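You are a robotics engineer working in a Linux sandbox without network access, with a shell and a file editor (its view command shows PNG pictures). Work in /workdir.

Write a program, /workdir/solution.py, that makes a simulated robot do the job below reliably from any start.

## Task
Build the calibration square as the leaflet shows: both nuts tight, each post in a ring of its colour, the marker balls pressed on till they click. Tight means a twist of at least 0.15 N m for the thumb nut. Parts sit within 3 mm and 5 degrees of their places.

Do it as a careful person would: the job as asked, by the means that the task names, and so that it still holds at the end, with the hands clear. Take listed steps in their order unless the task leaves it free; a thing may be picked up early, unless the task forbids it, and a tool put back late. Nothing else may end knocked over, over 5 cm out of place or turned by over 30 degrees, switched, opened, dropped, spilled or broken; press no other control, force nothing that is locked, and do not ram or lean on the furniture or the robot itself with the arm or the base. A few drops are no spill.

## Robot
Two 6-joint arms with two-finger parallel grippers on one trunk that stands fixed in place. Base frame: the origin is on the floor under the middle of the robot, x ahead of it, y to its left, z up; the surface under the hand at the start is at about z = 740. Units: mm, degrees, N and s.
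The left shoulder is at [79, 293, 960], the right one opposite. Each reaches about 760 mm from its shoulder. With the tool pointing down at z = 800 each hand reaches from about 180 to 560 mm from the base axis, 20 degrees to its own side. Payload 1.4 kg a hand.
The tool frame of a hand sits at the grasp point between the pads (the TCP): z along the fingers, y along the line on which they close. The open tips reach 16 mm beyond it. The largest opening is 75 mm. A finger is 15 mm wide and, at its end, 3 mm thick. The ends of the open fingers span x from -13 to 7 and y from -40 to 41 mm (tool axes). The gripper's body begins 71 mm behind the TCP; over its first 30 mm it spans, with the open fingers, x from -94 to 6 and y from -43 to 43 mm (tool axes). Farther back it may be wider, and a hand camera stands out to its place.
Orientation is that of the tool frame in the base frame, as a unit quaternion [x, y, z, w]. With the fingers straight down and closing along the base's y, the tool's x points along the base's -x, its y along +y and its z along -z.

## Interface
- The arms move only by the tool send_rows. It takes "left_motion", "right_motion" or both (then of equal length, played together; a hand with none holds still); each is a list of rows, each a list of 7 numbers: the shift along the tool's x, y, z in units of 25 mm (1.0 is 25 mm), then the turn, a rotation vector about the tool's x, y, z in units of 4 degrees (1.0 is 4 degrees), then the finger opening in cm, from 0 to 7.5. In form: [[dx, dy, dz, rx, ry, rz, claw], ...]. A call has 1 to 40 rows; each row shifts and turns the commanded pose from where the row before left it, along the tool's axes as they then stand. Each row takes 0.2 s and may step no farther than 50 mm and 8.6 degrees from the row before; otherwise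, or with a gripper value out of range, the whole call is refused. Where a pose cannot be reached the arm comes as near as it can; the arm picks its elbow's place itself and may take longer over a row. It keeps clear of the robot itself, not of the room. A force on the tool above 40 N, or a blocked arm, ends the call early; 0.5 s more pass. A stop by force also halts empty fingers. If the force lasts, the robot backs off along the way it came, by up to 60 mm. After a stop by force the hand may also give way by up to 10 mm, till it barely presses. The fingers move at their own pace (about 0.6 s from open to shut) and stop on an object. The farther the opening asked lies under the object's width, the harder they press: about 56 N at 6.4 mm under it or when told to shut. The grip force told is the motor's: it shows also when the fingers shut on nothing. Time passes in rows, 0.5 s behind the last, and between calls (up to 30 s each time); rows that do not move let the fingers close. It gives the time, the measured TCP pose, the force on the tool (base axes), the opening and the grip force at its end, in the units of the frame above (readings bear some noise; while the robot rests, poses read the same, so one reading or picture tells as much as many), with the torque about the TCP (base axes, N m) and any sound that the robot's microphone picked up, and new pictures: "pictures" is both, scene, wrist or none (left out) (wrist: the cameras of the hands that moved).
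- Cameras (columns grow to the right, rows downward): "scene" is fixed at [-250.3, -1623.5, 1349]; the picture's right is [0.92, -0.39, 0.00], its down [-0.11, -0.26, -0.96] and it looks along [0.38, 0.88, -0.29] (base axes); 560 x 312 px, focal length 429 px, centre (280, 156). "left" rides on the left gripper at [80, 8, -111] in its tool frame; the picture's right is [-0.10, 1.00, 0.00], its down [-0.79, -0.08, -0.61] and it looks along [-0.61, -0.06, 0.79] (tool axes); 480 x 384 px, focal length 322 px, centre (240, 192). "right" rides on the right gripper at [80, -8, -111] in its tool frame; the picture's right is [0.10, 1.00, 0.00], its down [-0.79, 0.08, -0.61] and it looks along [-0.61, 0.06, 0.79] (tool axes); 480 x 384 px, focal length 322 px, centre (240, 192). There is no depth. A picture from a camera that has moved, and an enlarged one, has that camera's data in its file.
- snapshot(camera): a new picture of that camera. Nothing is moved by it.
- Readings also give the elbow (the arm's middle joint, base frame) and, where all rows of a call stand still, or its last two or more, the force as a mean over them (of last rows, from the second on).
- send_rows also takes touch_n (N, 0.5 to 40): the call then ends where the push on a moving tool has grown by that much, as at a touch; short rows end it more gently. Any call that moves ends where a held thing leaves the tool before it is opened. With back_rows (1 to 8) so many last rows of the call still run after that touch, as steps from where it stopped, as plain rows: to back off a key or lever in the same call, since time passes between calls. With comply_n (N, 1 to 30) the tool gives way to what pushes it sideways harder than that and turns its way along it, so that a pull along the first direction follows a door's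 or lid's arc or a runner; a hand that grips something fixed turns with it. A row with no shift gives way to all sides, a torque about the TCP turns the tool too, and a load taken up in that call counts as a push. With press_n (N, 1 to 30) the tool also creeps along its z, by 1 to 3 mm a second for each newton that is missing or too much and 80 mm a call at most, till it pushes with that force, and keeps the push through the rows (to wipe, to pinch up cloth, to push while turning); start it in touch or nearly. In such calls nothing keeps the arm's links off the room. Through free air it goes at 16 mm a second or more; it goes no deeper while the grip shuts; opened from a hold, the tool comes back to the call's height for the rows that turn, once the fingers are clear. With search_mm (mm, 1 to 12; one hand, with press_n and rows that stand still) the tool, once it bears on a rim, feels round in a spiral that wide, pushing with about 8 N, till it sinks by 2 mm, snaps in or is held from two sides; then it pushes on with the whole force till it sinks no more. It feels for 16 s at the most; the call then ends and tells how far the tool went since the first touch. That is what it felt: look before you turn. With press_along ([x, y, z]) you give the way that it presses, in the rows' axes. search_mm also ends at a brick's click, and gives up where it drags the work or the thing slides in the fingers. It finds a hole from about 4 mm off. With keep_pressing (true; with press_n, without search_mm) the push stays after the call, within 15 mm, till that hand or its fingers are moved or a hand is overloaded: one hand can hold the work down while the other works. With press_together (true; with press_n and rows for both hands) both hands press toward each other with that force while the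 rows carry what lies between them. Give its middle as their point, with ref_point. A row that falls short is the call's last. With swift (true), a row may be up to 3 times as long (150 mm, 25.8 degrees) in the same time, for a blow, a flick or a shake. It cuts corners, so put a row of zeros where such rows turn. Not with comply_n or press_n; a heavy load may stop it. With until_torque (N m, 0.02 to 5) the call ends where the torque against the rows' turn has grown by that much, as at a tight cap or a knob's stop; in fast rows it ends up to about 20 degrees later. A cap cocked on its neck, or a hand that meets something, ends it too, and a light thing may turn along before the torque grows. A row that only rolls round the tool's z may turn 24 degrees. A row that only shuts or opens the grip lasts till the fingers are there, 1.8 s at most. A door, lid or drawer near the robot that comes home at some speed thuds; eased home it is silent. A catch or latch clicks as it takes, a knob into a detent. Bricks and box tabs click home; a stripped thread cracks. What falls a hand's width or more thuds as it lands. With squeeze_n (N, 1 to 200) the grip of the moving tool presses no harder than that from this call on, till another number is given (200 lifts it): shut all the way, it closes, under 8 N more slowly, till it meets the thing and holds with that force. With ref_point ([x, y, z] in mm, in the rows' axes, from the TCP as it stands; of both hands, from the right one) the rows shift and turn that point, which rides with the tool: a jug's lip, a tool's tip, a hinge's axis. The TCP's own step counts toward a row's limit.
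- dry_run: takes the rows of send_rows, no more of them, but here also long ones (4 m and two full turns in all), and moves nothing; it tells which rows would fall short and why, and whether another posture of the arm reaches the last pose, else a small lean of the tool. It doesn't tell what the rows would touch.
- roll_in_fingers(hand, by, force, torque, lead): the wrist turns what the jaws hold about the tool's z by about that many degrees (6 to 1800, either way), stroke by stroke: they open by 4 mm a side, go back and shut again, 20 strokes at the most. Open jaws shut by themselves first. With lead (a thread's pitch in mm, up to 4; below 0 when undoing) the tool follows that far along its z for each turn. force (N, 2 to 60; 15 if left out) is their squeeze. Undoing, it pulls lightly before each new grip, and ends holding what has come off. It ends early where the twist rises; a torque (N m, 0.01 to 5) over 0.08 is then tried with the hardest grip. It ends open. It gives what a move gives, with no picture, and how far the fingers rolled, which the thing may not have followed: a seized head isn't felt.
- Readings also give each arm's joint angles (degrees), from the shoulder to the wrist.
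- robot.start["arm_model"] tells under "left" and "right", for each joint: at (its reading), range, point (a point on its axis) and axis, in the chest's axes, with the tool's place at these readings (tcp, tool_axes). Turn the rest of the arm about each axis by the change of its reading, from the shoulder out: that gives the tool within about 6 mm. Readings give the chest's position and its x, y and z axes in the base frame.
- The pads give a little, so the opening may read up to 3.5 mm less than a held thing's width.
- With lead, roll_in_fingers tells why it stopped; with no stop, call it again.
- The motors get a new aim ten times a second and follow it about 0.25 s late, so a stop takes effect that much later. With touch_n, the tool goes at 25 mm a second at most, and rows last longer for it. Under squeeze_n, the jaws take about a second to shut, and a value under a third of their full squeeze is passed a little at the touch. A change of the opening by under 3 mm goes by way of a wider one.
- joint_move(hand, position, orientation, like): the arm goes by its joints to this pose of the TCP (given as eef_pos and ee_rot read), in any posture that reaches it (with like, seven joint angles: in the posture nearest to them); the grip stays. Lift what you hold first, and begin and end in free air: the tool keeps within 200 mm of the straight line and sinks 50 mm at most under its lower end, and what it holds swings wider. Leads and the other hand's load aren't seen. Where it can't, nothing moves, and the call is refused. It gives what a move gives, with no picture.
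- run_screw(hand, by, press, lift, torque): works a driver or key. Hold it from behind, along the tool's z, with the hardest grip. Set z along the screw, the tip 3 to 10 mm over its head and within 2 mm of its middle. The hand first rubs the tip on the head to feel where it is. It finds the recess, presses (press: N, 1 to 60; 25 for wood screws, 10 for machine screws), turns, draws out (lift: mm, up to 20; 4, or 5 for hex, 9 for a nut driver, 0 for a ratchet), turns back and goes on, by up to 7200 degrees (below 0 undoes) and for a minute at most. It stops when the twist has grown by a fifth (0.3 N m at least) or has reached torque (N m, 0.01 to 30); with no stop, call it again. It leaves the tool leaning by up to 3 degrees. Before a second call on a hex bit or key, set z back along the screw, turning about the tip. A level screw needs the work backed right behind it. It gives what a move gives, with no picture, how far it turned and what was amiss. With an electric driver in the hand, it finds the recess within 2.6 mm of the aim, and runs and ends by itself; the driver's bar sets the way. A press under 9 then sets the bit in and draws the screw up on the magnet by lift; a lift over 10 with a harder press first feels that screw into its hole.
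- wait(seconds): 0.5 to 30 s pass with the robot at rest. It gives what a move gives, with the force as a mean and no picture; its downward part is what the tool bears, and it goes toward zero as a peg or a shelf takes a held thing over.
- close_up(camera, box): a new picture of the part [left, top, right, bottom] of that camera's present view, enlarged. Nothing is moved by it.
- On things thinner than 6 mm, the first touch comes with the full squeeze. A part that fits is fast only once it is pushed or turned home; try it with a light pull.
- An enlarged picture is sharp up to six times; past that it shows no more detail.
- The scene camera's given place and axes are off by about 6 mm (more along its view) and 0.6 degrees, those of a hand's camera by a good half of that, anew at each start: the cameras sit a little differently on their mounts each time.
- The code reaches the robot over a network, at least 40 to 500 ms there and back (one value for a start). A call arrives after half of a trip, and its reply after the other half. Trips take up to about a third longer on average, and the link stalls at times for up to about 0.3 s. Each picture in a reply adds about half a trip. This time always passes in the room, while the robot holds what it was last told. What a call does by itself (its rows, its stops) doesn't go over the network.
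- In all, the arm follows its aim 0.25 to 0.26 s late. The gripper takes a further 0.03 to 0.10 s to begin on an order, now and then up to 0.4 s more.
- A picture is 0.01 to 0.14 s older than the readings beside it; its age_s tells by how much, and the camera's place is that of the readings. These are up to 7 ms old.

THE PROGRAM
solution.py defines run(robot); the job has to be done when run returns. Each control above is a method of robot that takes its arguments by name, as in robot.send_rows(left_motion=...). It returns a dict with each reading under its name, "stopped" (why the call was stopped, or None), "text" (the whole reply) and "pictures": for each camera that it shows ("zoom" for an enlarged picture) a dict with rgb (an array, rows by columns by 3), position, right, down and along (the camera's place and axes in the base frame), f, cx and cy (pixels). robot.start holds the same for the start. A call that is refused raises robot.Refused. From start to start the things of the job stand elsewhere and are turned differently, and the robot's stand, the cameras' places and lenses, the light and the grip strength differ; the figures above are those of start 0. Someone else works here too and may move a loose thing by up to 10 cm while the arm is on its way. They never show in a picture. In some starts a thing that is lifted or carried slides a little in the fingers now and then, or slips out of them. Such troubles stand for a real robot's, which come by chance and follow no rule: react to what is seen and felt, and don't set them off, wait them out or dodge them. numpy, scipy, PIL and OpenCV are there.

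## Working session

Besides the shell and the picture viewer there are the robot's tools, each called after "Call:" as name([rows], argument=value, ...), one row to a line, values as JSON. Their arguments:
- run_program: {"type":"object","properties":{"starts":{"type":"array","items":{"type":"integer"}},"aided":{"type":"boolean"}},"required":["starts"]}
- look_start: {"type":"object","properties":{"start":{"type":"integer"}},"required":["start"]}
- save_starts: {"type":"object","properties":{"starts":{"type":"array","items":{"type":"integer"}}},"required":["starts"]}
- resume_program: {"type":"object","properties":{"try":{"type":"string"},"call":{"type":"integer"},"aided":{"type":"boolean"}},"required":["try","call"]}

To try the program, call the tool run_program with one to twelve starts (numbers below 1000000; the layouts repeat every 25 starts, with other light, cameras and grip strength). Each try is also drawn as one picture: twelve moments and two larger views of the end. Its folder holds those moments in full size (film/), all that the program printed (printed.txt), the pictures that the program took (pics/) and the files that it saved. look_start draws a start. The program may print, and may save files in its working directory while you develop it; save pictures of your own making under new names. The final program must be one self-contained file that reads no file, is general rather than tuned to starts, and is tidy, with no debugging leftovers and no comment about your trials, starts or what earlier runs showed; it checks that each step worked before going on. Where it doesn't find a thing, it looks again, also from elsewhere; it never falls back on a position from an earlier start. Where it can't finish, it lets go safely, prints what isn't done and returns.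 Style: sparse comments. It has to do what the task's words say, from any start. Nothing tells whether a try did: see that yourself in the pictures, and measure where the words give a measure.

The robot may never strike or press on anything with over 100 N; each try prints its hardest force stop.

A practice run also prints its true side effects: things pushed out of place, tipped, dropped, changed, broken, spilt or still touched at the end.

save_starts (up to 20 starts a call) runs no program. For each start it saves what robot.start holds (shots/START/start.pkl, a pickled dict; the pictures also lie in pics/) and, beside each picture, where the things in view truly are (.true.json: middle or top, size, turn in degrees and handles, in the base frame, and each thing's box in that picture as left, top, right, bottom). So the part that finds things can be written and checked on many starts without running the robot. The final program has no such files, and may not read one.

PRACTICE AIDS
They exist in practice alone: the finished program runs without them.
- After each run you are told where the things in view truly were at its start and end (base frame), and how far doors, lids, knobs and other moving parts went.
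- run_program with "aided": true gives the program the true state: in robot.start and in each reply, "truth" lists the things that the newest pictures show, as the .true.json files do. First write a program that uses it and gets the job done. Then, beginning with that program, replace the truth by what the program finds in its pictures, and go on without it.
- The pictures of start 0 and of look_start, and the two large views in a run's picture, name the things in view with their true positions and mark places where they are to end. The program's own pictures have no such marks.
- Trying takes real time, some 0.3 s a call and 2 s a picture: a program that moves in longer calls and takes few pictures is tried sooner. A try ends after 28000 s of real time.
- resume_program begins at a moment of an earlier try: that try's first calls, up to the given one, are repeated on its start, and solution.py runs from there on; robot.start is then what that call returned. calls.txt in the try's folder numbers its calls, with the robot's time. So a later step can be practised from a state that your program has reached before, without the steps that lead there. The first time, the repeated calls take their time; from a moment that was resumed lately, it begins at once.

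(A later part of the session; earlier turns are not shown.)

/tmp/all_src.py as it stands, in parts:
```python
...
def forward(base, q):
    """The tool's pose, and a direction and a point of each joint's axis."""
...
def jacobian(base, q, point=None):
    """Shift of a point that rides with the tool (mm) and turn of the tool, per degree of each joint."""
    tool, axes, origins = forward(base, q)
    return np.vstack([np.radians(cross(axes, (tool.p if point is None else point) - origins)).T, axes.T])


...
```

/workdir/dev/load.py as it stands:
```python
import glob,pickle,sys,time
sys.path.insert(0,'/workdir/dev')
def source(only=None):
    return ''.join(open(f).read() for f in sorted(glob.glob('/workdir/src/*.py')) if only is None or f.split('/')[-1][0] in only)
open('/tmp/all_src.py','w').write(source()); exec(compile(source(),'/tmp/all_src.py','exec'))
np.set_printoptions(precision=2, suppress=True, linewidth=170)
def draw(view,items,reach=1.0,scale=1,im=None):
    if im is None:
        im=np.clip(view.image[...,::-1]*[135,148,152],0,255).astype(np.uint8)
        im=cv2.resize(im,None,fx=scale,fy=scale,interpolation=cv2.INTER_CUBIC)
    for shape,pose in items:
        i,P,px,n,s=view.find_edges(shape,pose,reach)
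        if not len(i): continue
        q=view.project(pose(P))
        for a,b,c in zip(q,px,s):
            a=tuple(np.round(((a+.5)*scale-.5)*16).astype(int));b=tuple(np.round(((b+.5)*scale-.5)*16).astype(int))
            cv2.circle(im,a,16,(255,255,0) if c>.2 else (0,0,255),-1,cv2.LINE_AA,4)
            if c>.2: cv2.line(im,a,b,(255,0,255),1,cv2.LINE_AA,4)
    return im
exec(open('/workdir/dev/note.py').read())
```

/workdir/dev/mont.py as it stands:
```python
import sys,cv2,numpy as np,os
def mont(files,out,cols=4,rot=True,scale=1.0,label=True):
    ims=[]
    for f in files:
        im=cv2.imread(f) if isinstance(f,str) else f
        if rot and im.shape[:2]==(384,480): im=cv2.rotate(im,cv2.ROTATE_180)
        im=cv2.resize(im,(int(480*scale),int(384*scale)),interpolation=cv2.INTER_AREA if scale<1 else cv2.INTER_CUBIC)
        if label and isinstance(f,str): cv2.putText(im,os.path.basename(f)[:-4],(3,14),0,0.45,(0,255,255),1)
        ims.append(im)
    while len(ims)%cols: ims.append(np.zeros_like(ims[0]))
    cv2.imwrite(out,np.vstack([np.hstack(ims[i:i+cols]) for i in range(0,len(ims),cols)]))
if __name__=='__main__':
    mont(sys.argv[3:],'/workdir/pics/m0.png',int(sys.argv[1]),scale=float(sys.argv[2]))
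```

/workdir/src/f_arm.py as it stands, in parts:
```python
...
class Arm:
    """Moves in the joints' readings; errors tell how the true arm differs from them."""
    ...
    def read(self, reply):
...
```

Call:
run_program(starts=[1])

```text
start 1: the program ran to its end; ended at 611 s after 237 calls; force stops 0; side effects: none; picture: runs/030_start1/film.png
truly, at the start (base frame, mm): corner piece middle [264.0, -315.0, 756.0], turned -108.0 degrees; long arm middle [490.0, -200.0, 750.0], turned -90.0 degrees; short arm middle [325.0, 90.0, 750.0], turned -79.0 degrees; spirit level middle [407.0, 67.0, 749.0], turned -63.0 degrees; spirit level middle [546.0, 158.0, 749.0], turned -19.0 degrees; tall gold post middle [510.0, -414.0, 786.0], turned -88.0 degrees; short red post middle [573.0, -341.0, 759.0], turned -95.0 degrees; medium blue post middle [466.0, -460.0, 775.0], turned -88.0 degrees; short red post middle [414.0, -512.0, 759.0], turned -146.0 degrees; medium blue post middle [509.0, -369.0, 775.0], turned -88.0 degrees; tall gold post middle [511.0, -459.0, 786.0], turned -88.0 degrees; thumb nut middle [534.0, 32.0, 747.0], turned 139.0 degrees; thumb nut middle [312.0, 261.0, 747.0], turned -159.0 degrees; marker ball middle [544.0, -192.0, 754.0], turned 179.0 degrees; marker ball middle [277.0, -474.0, 754.0], turned 100.0 degrees; marker ball middle [412.0, -205.0, 754.0], turned -35.0 degrees
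truly, at the end (base frame, mm): corner piece middle [333.0, -109.0, 756.0], turned -90.0 degrees; long arm middle [305.0, -224.0, 750.0], turned -90.0 degrees; short arm middle [422.0, -80.0, 750.0], turned 1.0 degrees; spirit level middle [407.0, 67.0, 749.0], turned -63.0 degrees; spirit level middle [546.0, 158.0, 749.0], turned -19.0 degrees; tall gold post middle [510.0, -414.0, 786.0], turned -88.0 degrees; short red post middle [573.0, -341.0, 759.0], turned -95.0 degrees; medium blue post middle [466.0, -460.0, 775.0], turned -88.0 degrees; short red post middle [414.0, -512.0, 759.0], turned -146.0 degrees; medium blue post middle [509.0, -369.0, 775.0], turned -88.0 degrees; tall gold post middle [511.0, -459.0, 786.0], turned -88.0 degrees; thumb nut middle [305.0, -133.0, 769.0], turned 19.0 degrees; thumb nut middle [377.0, -123.0, 747.0], turned 98.0 degrees; marker ball middle [544.0, -192.0, 754.0], turned 179.0 degrees; marker ball middle [277.0, -474.0, 754.0], turned 100.0 degrees; marker ball middle [412.0, -205.0, 754.0], turned -35.0 degrees
   hover 1 [0.2 -0.5 -0.4]
 17.5 9.5 2.3 0.3   sunk [-0.4 -1.9 0.3] [-0.5 -0.0 -0.3] [-3.2 -1.1 5.4]
 left at [-0.1 0.8 0.3 0.6 -0.1 -0.5] 0.76 245
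[v8][ck81 240s] MOVE short arm left place [308.4 204.3 740.0] [311.2 -79.5 739.8] 0.36 12.0
[v9] seen [0.7 -0.7 0.0 -0.0 -0.0 -0.0] 0.83 423
 closed 31.8 [2.6 -0.1 0.5] lifted [-1.4 0.8 -0.9]
[ck87 260s] grip [0.2 -0.1 0.2 -0.0 -0.1 0.1] 0.88 449
 part corner piece [0.6 -1.1 0.0 -0.0 0.0 0.3] 0.9 197
[v10]   hover 3 [0.6 -0.3 0.8]
 22.9 22.7  circled 1.2 [2.1 -4.7 22.6]
 22.4  circled 2.0 [4.1 -6.1 22.4]
 22.1  circled 2.8 [5.4 -7.8 22.6]
 22.3   sunk [6.1 -7.3 22.3] [-0.5 -0.1 -0.2] [-2.9 3.4 1.5]
 grip [0.0 0.0 0.1 -0.0 0.6 -0.1] 0.84 430
 part corner piece [-0.3 0.0 0.0 -0.0 0.0 0.1] 0.92 209
[v11]   hover 5 [-0.5 0.5 0.0]
 18.7 13.4 7.5 1.9 1.5   sunk [0.4 0.2 1.5] [0.3 0.2 -0.0] [-3.6 3.0 1.0]
 left at [0.1 -0.6 1.2 0.0 -0.2 -0.1] 0.89 443
[v12][ck120 336s] MOVE nut left place [317.6 261.4 740.0] [363.9 -80.8 760.0] 0.09 0.0
[v13] seen [0.7 -0.2 -0.0 -0.0 -0.0 0.0] 0.81 63
 closed 24.0 [0.3 -0.3 0.3] lifted [-0.0 0.0 -0.5]
[ck125 349s] grip [-0.9 -0.1 1.6 0.0 -1.6 0.0] 0.91 42
 part short arm [0.1 0.2 0.1 -0.0 -0.0 0.1] 0.87 379
[v14]   hover 3 [-0.3 -0.2 -0.0]
 11.1 10.8  circled 1.2 [0.6 -4.1 10.9]
 10.8  circled 2.0 [2.7 -5.1 11.1]
 10.7  circled 2.8 [5.9 -6.5 6.2]
 5.6   sunk [6.2 -6.6 5.6] [-0.4 -0.2 0.1] [-4.0 3.6 2.8]
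TROUBLE: out of reach
[ck145 393s] MOVE nut left aside [540.1 31.5 740.0] [340.0 20.0 740.0] 0.6 24.0
[v15] seen [-0.6 0.5 -0.0 0.0 0.0 0.0] 0.78 61
 closed 24.7 [1.7 -0.0 0.4] lifted [-2.9 0.9 -6.1]
[ck150 406s] grip [-0.1 -0.1 -0.0 0.0 0.2 -0.0] 0.78 39
[v16]   hover 0 [1.9 -0.5 0.7]
 -0.4 -0.6   sunk [1.3 -0.1 -0.6] [-0.2 0.0 -0.2] [-1.1 0.2 7.4]
 left at [0.4 -1.6 -0.4 0.2 0.1 0.0] 0.73 57
[v17][ck158 422s] MOVE nut right place [341.7 18.3 740.0] [312.0 -133.8 760.1] 0.02 0.0
[v18] seen [-0.1 2.2 -0.0 0.0 -0.0 0.0] 0.76 59
 closed 24.9 [0.9 0.4 2.2] lifted [-0.6 -1.6 -4.6]
[ck164 440s] grip [-0.0 0.4 0.0 0.0 -0.1 0.0] 0.79 38
 part long arm [-1.3 1.5 -0.0 0.0 -0.0 -0.3] 0.88 213
[v19]   hover 0 [-0.0 -0.2 0.9]
 10.0 5.6 5.5   sunk [0.0 0.3 5.5] [0.0 -0.2 -0.2] [-0.8 -1.0 5.8]
-0.4,-0.8,5.1(0.67) -0.7,-0.8,4.4(0.59) -0.7,-1.5,3.7(0.68) -0.9,-1.2,3.0(0.68) -1.0,-1.5,2.3(0.79) -1.0,-1.3,1.5(0.74) -1.0,-1.4,0.8(0.73) [ck226 594s] nut [0.0 0.0 0.0] 0.0
TROUBLE: the nut is not where it should be
TROUBLE: no inspection yet
TROUBLE: no inspection yet
TROUBLE: no inspection yet
[ck237 611s]
```

```bash
cd /workdir; head -40 runs/030_start1/printed.txt; cat dev/hooks.py dev/rec.py dev/off.py dev/note.py; ls runs/030_start1
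```

```text
 found 19
 site [310.0 -80.0 740.0] -90.0 (np.float64(10.829566195418343), np.int64(3259))
[ck28 87s] MOVE corner piece right place [251.0 -280.2 740.0] [310.0 -80.0 740.0] 0.06 0.0
[v1] seen [0.5 -0.2 -0.2 0.0 0.0 0.0] 0.95 308
 closed 31.8 [1.4 -0.8 1.0] lifted [0.3 0.4 -1.8]
[ck33 129s] grip [-0.1 0.4 0.5 -0.1 0.3 -0.1] 0.95 268
[v2]   hover 0 [0.4 -0.8 0.8]
 -0.0 -0.4   sunk [0.2 0.5 -0.4] [0.0 0.2 0.1] [-1.0 -0.9 0.7]
 left at [0.8 -0.5 -0.3 0.2 0.2 0.0] 0.95 308
[v3][ck41 144s] MOVE long arm right place [495.6 -57.2 740.0] [311.0 -80.0 740.0] 0.12 0.0
[v4]TROUBLE: the long arm is not where it should be
 found long arm [505.9 34.1 740.0] -90.09 0.0 3
[ck49 166s] MOVE long arm right place [505.9 34.1 740.0] [311.0 -80.0 740.0] 0.36 12.0
[v5] seen [-0.7 0.8 0.1 0.0 -0.0 -0.1] 0.96 321
 closed 31.8 [-0.1 -0.5 1.4] lifted [-1.0 -1.9 -4.2]
[ck54 180s] grip [0.6 0.6 -0.2 0.0 -0.2 0.2] 0.93 338
 part corner piece [0.0 -0.2 -0.2 -0.1 0.1 -0.1] 0.96 274
[v6]   hover 1 [-0.1 -0.6 1.0]
 19.4 10.9 10.1  circled 1.2 [0.1 0.9 9.7]
 9.0  circled 2.0 [0.2 0.8 9.1]
 8.7  circled 2.8 [1.1 -0.4 9.1]
 8.9   sunk [1.1 -0.8 8.9] [-0.5 -0.0 -0.2] [-2.6 -0.9 8.6]
 grip [0.5 0.2 2.1 0.0 -2.9 0.2] 0.92 325
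 part corner piece [0.2 0.7 0.0 -0.0 0.0 0.0] 0.96 277
[v7]   hover 1 [0.2 -0.5 -0.4]
 17.5 9.5 2.3 0.3   sunk [-0.4 -1.9 0.3] [-0.5 -0.0 -0.3] [-3.2 -1.1 5.4]
 left at [-0.1 0.8 0.3 0.6 -0.1 -0.5] 0.76 245
[v8][ck81 240s] MOVE short arm left place [308.4 204.3 740.0] [311.2 -79.5 739.8] 0.36 12.0
[v9] seen [0.7 -0.7 0.0 -0.0 -0.0 -0.0] 0.83 423
 closed 31.8 [2.6 -0.1 0.5] lifted [-1.4 0.8 -0.9]
[ck87 260s] grip [0.2 -0.1 0.2 -0.0 -0.1 0.1] 0.88 449
 part corner piece [0.6 -1.1 0.0 -0.0 0.0 0.3] 0.9 197
[v10]   hover 3 [0.6 -0.3 0.8]
 22.9 22.7  circled 1.2 [2.1 -4.7 22.6]
 22.4  circled 2.0 [4.1 -6.1 22.4]
 22.1  circled 2.8 [5.4 -7.8 22.6]
 22.3   sunk [6.1 -7.3 22.3] [-0.5 -0.1 -0.2] [-2.9 3.4 1.5]
 grip [0.0 0.0 0.1 -0.0 0.6 -0.1] 0.84 430
 part corner piece [-0.3 0.0 0.0 -0.0 0.0 0.1] 0.92 209
[v11]   hover 5 [-0.5 0.5 0.0]
import traceback, json
SHOWN = [0]
def extras(reply):
    return {k: v for k, v in reply.items() if not k.startswith(('left', 'right', 'chest', 'time')) and k not in ('text', 'pictures', 'stopped', 'truth')}
def show(view, items, scale=2):
    im = np.clip(view.image[..., ::-1] * [135, 148, 152], 0, 255).astype(np.uint8)
    im = cv2.resize(im, None, fx=scale, fy=scale, interpolation=cv2.INTER_CUBIC)
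    for shape, pose in items:
        i, P, px, n, s = view.find_edges(shape, pose, 1.0)
        for a, b, c in zip(view.project(pose(P)), px, s):
            a = tuple(np.round(((a + .5) * scale - .5) * 16).astype(int)); b = tuple(np.round(((b + .5) * scale - .5) * 16).astype(int))
            cv2.circle(im, a, 14, (255, 255, 0) if c > .2 else (0, 0, 255), -1, cv2.LINE_AA, 4)
            if c > .2: cv2.line(im, a, b, (255, 0, 255), 1, cv2.LINE_AA, 4)
    SHOWN[0] += 1; cv2.imwrite('v%03d.jpg' % SHOWN[0], cv2.rotate(im, cv2.ROTATE_180)); print('[v%d]' % SHOWN[0], end='')
    pickle.dump((view.arm.side, np.round(view.image * view.arm.white).astype(np.uint8), view.arm.white, view.f, view.centre, pz(view.camera), pz(view.tool), view.width,
                 [([k for k, s in SHAPES.items() if s is shape][:1], pz(pose)) for shape, pose in items]), open('v%03d.pkl' % SHOWN[0], 'wb'))
def pz(P): return None if P is None else (P.p, P.R)
def zp(z): return None if z is None else Pose(*z)
def state(job, move=None, place=None):
    T = job.things
    return dict(arms=[{**{k: v for k, v in a.__dict__.items() if k not in ('robot', 'reply', 'held') and not isinstance(v, Pose)},
                       'poses': {k: pz(v) for k, v in a.__dict__.items() if isinstance(v, Pose)}, 'held': T.index(a.held) if a.held else None} for a in job.arms],
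                things=[(t.kind, pz(t.pose)) for t in T], bench=job.bench.__dict__, site=pz(job.places[0].offset),
                places=[{**{k: v for k, v in p.__dict__.items() if isinstance(v, (bool, int, float))}, 'thing': T.index(p.thing) if p.thing else None} for p in job.places],
                move=move and (job.arms.index(move.arm), T.index(move.thing), pz(move.start), pz(move.goal), pz(move.hold), move.width, move.rise),
                place=job.places.index(place) if place else None)
def checkpoint(job, move=None, place=None):
    n = len(job.robot.log) - 1 + job.robot.base; pickle.dump(state(job, move, place), open('ck%d.pkl' % n, 'wb')); print('[ck%d %.0fs]' % (n, job.robot.log[-1][2]['time_s']), end='')
def restore(robot, path):
    S = pickle.load(open(path, 'rb')); job = Job.__new__(Job); job.robot = robot; job.steps = leaflet(); job.places = [p for s in job.steps for p in s]
    job.things = T = [Thing(k, zp(z)) for k, z in S['things']]; job.bench = Bench.__new__(Bench); job.bench.__dict__ = S['bench']; job.site = job.places[0].offset = zp(S['site']); job.arms = []
    for p, d in zip(job.places, S['places']): p.__dict__.update(d); p.thing = None if d['thing'] is None else T[d['thing']]
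    for d in S['arms']:
        a = Arm.__new__(Arm); a.__dict__.update(d); a.__dict__.update({k: zp(z) for k, z in d['poses'].items()}); a.held = None if d['held'] is None else T[d['held']]; a.robot = robot; a.reply = robot.start; a.lens = d.get('lens') or {**pickle.load(open('/workdir/shots/0/start.pkl', 'rb'))['pictures'][a.side]}; job.arms.append(a)
    m = S['move']
    return job, m and Move(0, job.arms[m[0]], T[m[1]], zp(m[2]), zp(m[3]), zp(m[4]), m[5], m[6]), None if S['place'] is None else job.places[S['place']]
def begin(robot, resume=None):
    robot = Recorder(robot); robot.base = 0
    if resume and robot.start['time_s'] > 5:
        robot.base = resume[1]
        return restore(robot, '/workdir/runs/%s/ck%d.pkl' % resume)
    return Job(robot), None, None

LAGS = []
_follow = Arm.follow
def _logged(self, path, *a, **k):
    before = self.aim, self.q
    try: return _follow(self, path, *a, **k)
    finally: LAGS.append((self.side, before, np.array(path), self.q, self.held and self.held.kind, self.force, self.moment, __import__('sys')._getframe(1).f_code.co_name))
Arm.follow = _logged
_save = Recorder.save
Recorder.save = lambda self: (_save(self), pickle.dump(LAGS, open('lags.pkl', 'wb')))
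import pickle, os, time
class Recorder:
    def __init__(self, robot):
        self.robot, self.start, self.Refused, self.log = robot, robot.start, robot.Refused, []
        self.keep('start', {}, robot.start)
    def keep(self, name, args, r):
        r = dict(r); r.pop('arm_model', None)
        r['pictures'] = {k: {**p, 'rgb': None, 'sum': int(p['rgb'].astype(np.int64).sum())} for k, p in r.get('pictures', {}).items()}
        self.log.append((name, args, r))
    def __getattr__(self, name):
        def call(**args):
            r = getattr(self.robot, name)(**args); self.keep(name, args, r); return r
        return call
    def save(self): pickle.dump(self.log, open('log.pkl', 'wb'))
exec(open('/workdir/dev/load.py').read())
exec(open('/workdir/dev/rec.py').read()); exec(open('/workdir/dev/hooks.py').read())
class Dummy: start={}
def offline(run,call): return restore(Dummy(),'/workdir/runs/%s/ck%d.pkl'%(run,call))

from mont import mont
def vload(run,n):
    side,rgb,white,f,c,cam,tool,width,items=pickle.load(open('/workdir/runs/%s/v%03d.pkl'%(run,n),'rb'))
    v=View({'rgb':rgb,'f':f,'cx':c[0]+.5,'cy':c[1]+.5},zp(cam),white,[(hand_shape(round(width)),zp(tool))]);v.tool=zp(tool);v.width=width
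    return v,[(k[0],zp(p)) for k,p in items]
def crop(v,items,point,half=48,scale=5,reach=1.0):
    im=draw(v,items,reach,scale);x,y=np.round(v.project(point)*scale).astype(int);h=half*scale;w=h*5//4
    return cv2.rotate(np.pad(im,((h,h),(w,w),(0,0)))[y:y+2*h,x:x+2*w],cv2.ROTATE_180)
def note(*a):
    print('', *[str(np.round(x, 2 if np.ndim(x) == 0 else 1).tolist()).replace(', ', ' ') if isinstance(x, (float, np.ndarray)) else x for x in a if not (isinstance(x, dict) and not x)], flush=True)
calls.txt
ck120.pkl
ck125.pkl
ck145.pkl
ck150.pkl
ck158.pkl
ck164.pkl
ck226.pkl
ck237.pkl
ck28.pkl
ck33.pkl
ck41.pkl
ck49.pkl
ck54.pkl
ck81.pkl
ck87.pkl
film
film.png
lags.pkl
log.pkl
pics
printed.txt
solution.py
v001.jpg
v001.pkl
v002.jpg
v002.pkl
v003.jpg
v003.pkl
v004.jpg
v004.pkl
v005.jpg
v005.pkl
v006.jpg
v006.pkl
v007.jpg
v007.pkl
v008.jpg
v008.pkl
v009.jpg
v009.pkl
v010.jpg
v010.pkl
v011.jpg
v011.pkl
v012.jpg
v012.pkl
v013.jpg
v013.pkl
v014.jpg
v014.pkl
v015.jpg
v015.pkl
v016.jpg
v016.pkl
v017.jpg
v017.pkl
v018.jpg
v018.pkl
v019.jpg
v019.pkl
```

View /workdir/runs/030_start1/film.png

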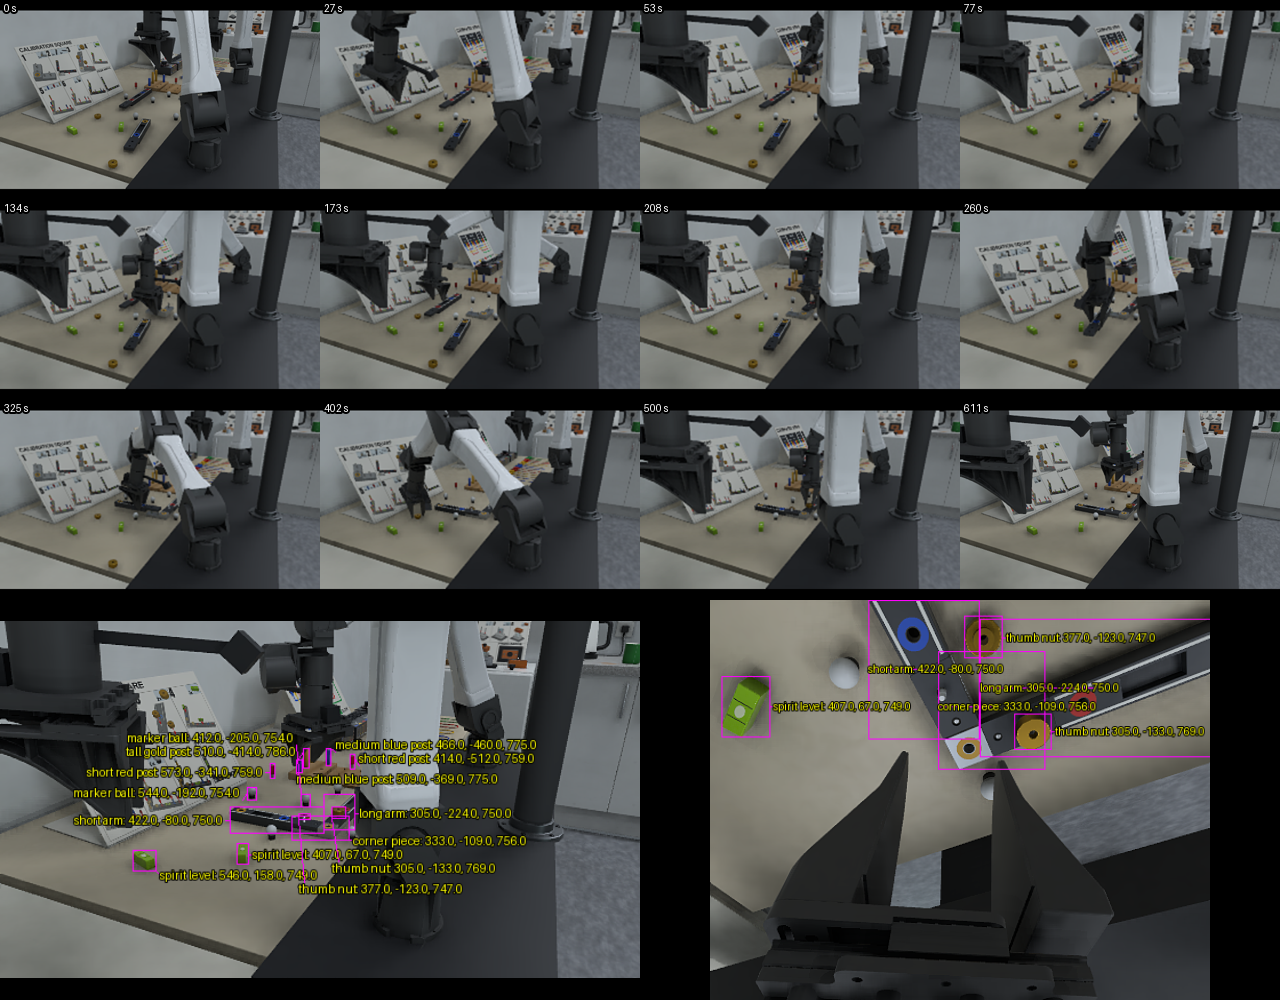

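```bash
cd /workdir/dev; export OMP_NUM_THREADS=1; cat > drift.py <<'E'
import sys
exec(open('/workdir/dev/off.py').read())
run=sys.argv[1]
L=pickle.load(open('/workdir/runs/%s/lags.pkl'%run,'rb'))
np.set_printoptions(precision=1,suppress=True,linewidth=200)
lo,hi=int(sys.argv[2]),int(sys.argv[3])
for i,(side,(aim0,q0),path,q,held,F,M,fn) in enumerate(L):
    if lo<=i<=hi and fn in('sink','circle','approach') and held:
        base=np.array([60,300*(1 if side=='left' else -1),960.])
        p=lambda q:forward(base,q)[0].p
        J=np.degrees(jacobian(base,q)[:3]);C=J@np.diag(1/Arm.STIFFNESS)@J.T/1000
        print(i,side[0],held[:5],fn[:4],'moved',p(q)-p(q0),'cmd',p(path[-1])-p(aim0),'lead',p(path[-1])-p(q),np.round(path[-1]-q,2).tolist(),'F',F, 'C',np.round(C[2],2).tolist() if fn=='circle' else '')
E
python drift.py 030_start1 45 140
```

```text
53 r long  appr moved [ -0.3  -0.  -10.9] cmd [ -2.8  -1.9 -13.3] lead [ 0.2 -3.6  0.6] [0.22, -0.27, 0.16, 0.39, 1.31, 0.12] F [ 0.  -0.4 -1.8] C 
55 r long  appr moved [ -3.4   0.  -20.9] cmd [ -3.5  -1.1 -20.3] lead [ 1.9 -3.3  0.8] [0.08, -0.04, -0.14, 0.25, 1.4, -0.02] F [ 1.3 -0.5 -2.1] C 
56 r long  appr moved [ 2.2 -0.2  1.8] cmd [2.2 0.4 1. ] lead [ 1.9 -2.7  0.1] [0.31, 0.14, -0.15, 0.01, 1.65, 0.32] F [ 1.  -0.2 -1.9] C 
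57 r long  sink moved [ 0.8  0.8 -7. ] cmd [-0.   0.1 -7. ] lead [ 1.1 -3.4  0. ] [0.19, -0.05, 0.14, -0.12, 1.54, 0.25] F [-0.1 -0.9 -1.9] C 
58 r long  sink moved [-0.5  0.5 -8.4] cmd [ 0.7  0.8 -7.1] lead [ 2.3 -3.2  1.4] [0.17, -0.22, -0.06, 0.1, 1.61, 0.27] F [ 1.3 -0.1 -0.9] C 
59 r long  sink moved [-0.1 -0.1 -0.7] cmd [-0.5  0.5 -8.5] lead [ 1.9 -2.5 -6.3] [0.3, 1.22, 0.41, -1.89, 1.58, 0.35] F [-1.4 -1.8  4.2] C 
60 r long  circ moved [ 0.5 -0.2 -0.3] cmd [4.  1.4 4.9] lead [ 5.4 -0.9 -1.1] [-0.12, -0.01, 0.47, -1.83, 0.89, -0.19] F [ 0.  -0.4  2.3] C [1.28, 0.55, 1.11]
61 r long  sink moved [-0.5  0.1 -0.7] cmd [-4.  -1.1 -6.1] lead [ 1.9 -2.1 -6.6] [0.22, 1.34, 0.28, -1.8, 1.32, 0.28] F [-2.5 -2.2  7.1] C 
62 r long  circ moved [ 0.5 -0.2  0.4] cmd [3.4 2.  4.9] lead [ 4.8  0.1 -2. ] [-0.19, 0.1, 0.58, -2.05, 0.37, -0.41] F [0.  0.3 3.6] C [1.29, 0.53, 1.1]
63 r long  sink moved [-0.2 -0.  -0.3] cmd [-3.2 -2.1 -5.5] lead [ 1.8 -2.  -7.2] [0.01, 1.46, 0.32, -1.93, 0.89, 0.07] F [-2.7 -1.5  7.6] C 
64 r long  circ moved [ 0.5 -0.5  0.1] cmd [3.4 2.1 5.3] lead [ 4.7  0.6 -2.1] [-0.08, 0.21, 0.43, -1.92, 0.37, -0.41] F [1.5 1.7 4.1] C [1.3, 0.54, 1.1]
65 r long  sink moved [-0.1 -0.4 -0.1] cmd [-2.6 -3.3 -5.4] lead [ 2.1 -2.3 -7.3] [-0.03, 1.51, 0.27, -1.87, 0.96, -0.25] F [-2.6 -0.9  8.6] C 
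68 r long  appr moved [-0.1  0.4 -9.6] cmd [ -2.8  -1.9 -13.3] lead [ 1.5 -2.7  0.3] [0.2, 0.39, -0.48, 0.68, 1.35, 0.39] F [ 1.3 -0.5 -1.7] C 
70 r long  appr moved [  0.6  -0.4 -17.7] cmd [ -3.4  -1.2 -20.2] lead [ 0.7 -4.5  0.8] [0.12, 0.1, -0.21, 0.64, 1.66, 0.21] F [ 1.1 -0.6 -1.6] C 
71 r long  appr moved [ 1.4 -0.6  0.6] cmd [ 1.4 -0.1  0.7] lead [ 0.7 -4.   0.9] [0.13, -0.07, -0.05, 0.45, 1.49, -0.07] F [ 0.8 -1.  -1.6] C 
72 r long  sink moved [-0.3 -0.2 -7.5] cmd [-0.   0.1 -7. ] lead [ 1.1 -3.7  1.5] [0.1, -0.13, -0.14, 0.56, 1.41, -0.07] F [-0.4  0.  -1.9] C 
73 r long  sink moved [-0.7 -0.4 -8. ] cmd [-0.3 -0.2 -7.6] lead [ 1.4 -3.5  1.8] [0.12, -0.17, -0.2, 0.62, 1.44, -0.07] F [-0.4 -0.7 -1.5] C 
74 r long  sink moved [ 0.1 -0.1 -7.2] cmd [-0.6 -0.4 -8. ] lead [ 0.7 -3.8  1. ] [0.12, -0.03, -0.14, 0.6, 1.39, -0.15] F [-0.5  0.4 -1.5] C 
75 r long  sink moved [ 0.1 -0.3 -1.9] cmd [ 0.2 -0.1 -7.2] lead [ 0.7 -3.5 -4.3] [0.04, 0.96, 0.13, -0.76, 1.19, -0.19] F [-3.2 -1.1  5.4] C 
86 l short appr moved [  0.1  -0.8 -12.8] cmd [ -0.9   2.8 -15.8] lead [ 3.9 -2.2  1.8] [0.13, 0.01, -0.47, -0.34, -0.11, 0.14] F [-0.2  0.3 -0.8] C 
88 l short appr moved [  1.8   1.6 -17.6] cmd [ -0.3   2.7 -23.3] lead [ 4.9 -1.8  1.8] [0.28, 0.24, -0.88, -0.28, 0.1, 0.28] F [-0.1 -0.3 -1.7] C 
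89 l short appr moved [ 2.5 -0.4 -2. ] cmd [ 1.7 -0.2 -1. ] lead [ 4.1 -1.6  2.9] [0.12, -0.49, 0.3, -0.95, -0.22, 0.23] F [-0.6 -0.6 -1.2] C 
90 l short appr moved [-2.9  2.  -1.8] cmd [-0.4  0.1  0.5] lead [ 6.6 -3.5  5.2] [0.17, -0.2, -0.8, -0.59, -0.25, 0.11] F [ 0.  -0.3 -1.9] C 
91 l short appr moved [ 2.6 -2.1  3.8] cmd [ 0.8 -0.7  1.2] lead [ 4.7 -2.1  2.6] [0.23, -0.19, -0.22, -0.77, 0.07, 0.26] F [-1.5  1.  -2.1] C 
92 l short sink moved [ 0.5 -1.  -3.3] cmd [-0.  -0.1 -7. ] lead [ 4.2 -1.2 -1.1] [0.22, 0.11, 0.04, -1.04, -0.04, 0.25] F [ 1.6 -2.9  0.5] C 
93 l short sink moved [-0.  -0.1 -0.2] cmd [ 0.5 -1.  -3.3] lead [ 4.8 -2.2 -4.2] [0.19, 0.75, -0.51, -1.12, -0.04, 0.22] F [-0.2 -1.3  1.7] C 
94 l short circ moved [ 1.  -3.3  0.1] cmd [ 0.2 -2.6  3.4] lead [ 4.  -1.6 -0.9] [-0.05, 0.57, -0.92, -0.24, -0.79, -0.14] F [-6.1  6.8 -1. ] C [1.33, -1.64, 3.9]
95 l short sink moved [ 0.5  0.4 -0.4] cmd [ 0.7 -0.8 -3.6] lead [ 4.2 -2.7 -4.1] [0.05, 1.15, -1.34, -0.46, -0.25, 0.12] F [-5.   4.3  1.3] C 
96 l short circ moved [ 1.  -2.2  0.2] cmd [ 0.8 -2.   3.4] lead [ 4.1 -2.5 -0.9] [-0.17, 0.88, -1.56, 0.06, -0.99, -0.24] F [-2.8  3.3  0.5] C [1.32, -1.64, 3.93]
97 l short sink moved [ 1.1  0.9 -0.6] cmd [ 1.1  0.5 -3.5] lead [ 4.2 -2.9 -3.8] [-0.01, 0.76, -0.64, -1.02, -0.36, 0.11] F [-4.1  4.4  0.5] C 
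98 l short circ moved [ 0.5 -2.6  0.7] cmd [ 1.3 -1.4  3.3] lead [ 5.  -1.6 -1.2] [-0.04, 0.58, -0.9, -0.44, -1.05, -0.42] F [ 3.8 -4.2  1.6] C [1.3, -1.61, 3.96]
99 l short sink moved [ 0.7  0.6 -0.5] cmd [-0.1 -0.3 -3.2] lead [ 4.2 -2.5 -3.9] [-0.0, 0.95, -1.0, -0.68, -0.48, -0.15] F [-2.9  3.4  1.5] C 
102 l short appr moved [-2.1 -1.7 -6.8] cmd [ -0.9   2.8 -15.9] lead [ 5.2 -1.7  3.4] [0.3, -0.31, -0.29, -0.53, -0.12, 0.18] F [-3.1  2.4 -1.5] C 
104 l short appr moved [ -0.2   3.2 -20.5] cmd [ -0.3   2.7 -23.3] lead [ 6.4 -1.6  3.7] [0.33, -0.53, 0.21, -1.18, -0.16, 0.22] F [-1.7  1.3 -1.7] C 
105 l short appr moved [ 2.9  0.7 -2.5] cmd [ 3. -0.  1.] lead [ 6.5 -2.4  7.2] [0.29, -0.66, -0.34, -0.61, -0.13, 0.28] F [ 1.1 -2.1 -2.1] C 
106 l short appr moved [ 1.1 -0.8  3. ] cmd [ 0.  -0.4  1.7] lead [ 5.4 -1.9  5.9] [0.25, -0.54, -0.27, -0.52, -0.11, 0.19] F [ 1.2 -1.9 -2.4] C 
107 l short appr moved [-0.2 -0.8  3.4] cmd [-0.4  0.   0.2] lead [ 5.3 -1.1  2.7] [0.34, -0.13, -0.34, -0.63, 0.08, 0.55] F [ 0.2 -0.4 -1.5] C 
108 l short appr moved [ 0.  -0.3 -0.1] cmd [-0.3  0.3 -1.2] lead [ 5.  -0.5  1.5] [0.33, -0.01, -0.31, -0.52, -0.1, 0.11] F [-0.6 -0.5 -1.1] C 
109 l short appr moved [-1.3  1.5 -3. ] cmd [-0.3  0.5 -1.2] lead [ 6.  -1.6  3.3] [0.37, -0.61, 0.44, -1.33, 0.05, 0.22] F [-2.7  3.  -2.7] C 
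110 l short sink moved [ 0.6 -0.3 -6.7] cmd [ 0.  -0.1 -7. ] lead [ 5.4 -1.4  3.1] [0.33, -0.5, 0.31, -1.11, 0.06, 0.19] F [ 1.6 -1.7 -1.4] C 
111 l short sink moved [ 0.8  0.  -5.4] cmd [ 0.7 -0.3 -6.8] lead [ 5.2 -1.8  1.6] [0.27, -0.41, 0.45, -1.4, 0.01, 0.23] F [-0.1 -0.1 -1.3] C 
112 l short sink moved [-0.4 -0.  -5.9] cmd [ 0.8 -0.  -5.3] lead [ 6.5 -1.8  2.2] [0.37, -0.41, 0.34, -1.46, 0.0, 0.3] F [-1.3  0.2 -1.2] C 
113 l short sink moved [ 0.  -0.1 -5.6] cmd [-0.4 -0.1 -5.8] lead [ 6.1 -1.8  2. ] [0.33, -0.36, 0.28, -1.35, -0.03, 0.27] F [-0.4  0.2  0.1] C 
114 l short sink moved [-0.2 -0.1 -0.4] cmd [ 0.  -0.1 -5.6] lead [ 6.3 -1.8 -3.3] [0.35, 0.09, 0.61, -2.15, -0.01, 0.27] F [-3.6  3.   1. ] C 
124 l nut appr moved [  0.1  -1.5 -13.7] cmd [ -0.8   2.6 -15.7] lead [-0.8  2.6 -6. ] [0.25, 0.59, 0.42, -0.35, 0.24, 0.38] F [0.  0.7 0.6] C 
126 l nut appr moved [ -1.9  -1.7 -17.9] cmd [ -0.7   2.7 -22.6] lead [-0.1  2.1 -5. ] [0.23, 0.93, -0.53, 0.42, 0.2, 0.14] F [ 0.  -0.5  1.7] C 
127 l nut appr moved [2.3 0.3 0.7] cmd [ 1.3 -0.1  1. ] lead [-1.2  1.7 -4.7] [0.11, 0.68, -0.12, 0.13, 0.19, 0.38] F [-0.6  0.   0.3] C 
128 l nut appr moved [-0.4  0.5  1. ] cmd [-0.5 -0.2  0.2] lead [-1.3  1.  -5.6] [0.11, 0.59, 0.28, -0.33, 0.39, -0.0] F [-0.8  1.   0.6] C 
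129 l nut appr moved [-1.  -1.1 -0.8] cmd [-0.3 -0.4 -0.3] lead [-0.6  1.7 -5.2] [0.2, 0.65, 0.05, -0.08, 0.32, 0.1] F [-1.   0.2  0.6] C 
130 l nut sink moved [ 0.6 -0.9 -4.4] cmd [-0.1 -0.  -7. ] lead [-1.2  2.6 -7.8] [0.19, 0.75, 0.46, -0.43, 0.24, 0.1] F [ 1.4 -2.4  3. ] C 
131 l nut sink moved [-0.1 -0.1 -0.3] cmd [ 0.5 -0.9 -4.4] lead [ -0.6   1.8 -11.9] [0.18, 1.36, 0.23, -0.84, 0.24, 0.14] F [-0.3  0.7  3.7] C 
132 l nut circ moved [ 0.4 -2.9  0.1] cmd [-0.7 -3.2  2.6] lead [-1.7  1.5 -9.4] [-0.08, 1.15, -0.03, -0.23, -0.16, -0.17] F [-3.1  3.3  1.6] C [0.45, -1.63, 3.63]
133 l nut sink moved [ 0.5  0.3 -0.1] cmd [ 1.1  0.2 -2.8] lead [ -1.2   1.3 -12. ] [0.06, 1.52, -0.07, -0.61, 0.16, 0.24] F [-3.7  3.3  2.7] C 
134 l nut circ moved [ 0.8 -1.9  0.4] cmd [-0.3 -2.8  2.8] lead [-2.2  0.4 -9.6] [-0.16, 1.25, -0.14, -0.24, -0.03, -0.36] F [ 3.  -2.9  3.2] C [0.45, -1.62, 3.66]
135 l nut sink moved [ 0.9  1.  -0.5] cmd [ 2.3  1.8 -2.5] lead [ -0.8   1.2 -11.7] [0.12, 1.54, -0.18, -0.55, 0.25, 0.2] F [-2.4  2.2  2.7] C 
136 l nut circ moved [ 3.  -1.8 -4.5] cmd [-0.  -2.2  2.5] lead [-3.8  0.9 -4.8] [-0.27, 0.74, -0.3, 0.63, -0.09, -0.31] F [0.3 0.3 0. ] C [0.5, -1.66, 3.7]
137 l nut sink moved [ 0.4 -0.1 -0.5] cmd [ 3.2  0.7 -7.4] lead [ -1.    1.7 -11.7] [0.11, 1.82, -0.75, 0.02, 0.16, 0.24] F [-4.   3.6  2.8] C 
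```

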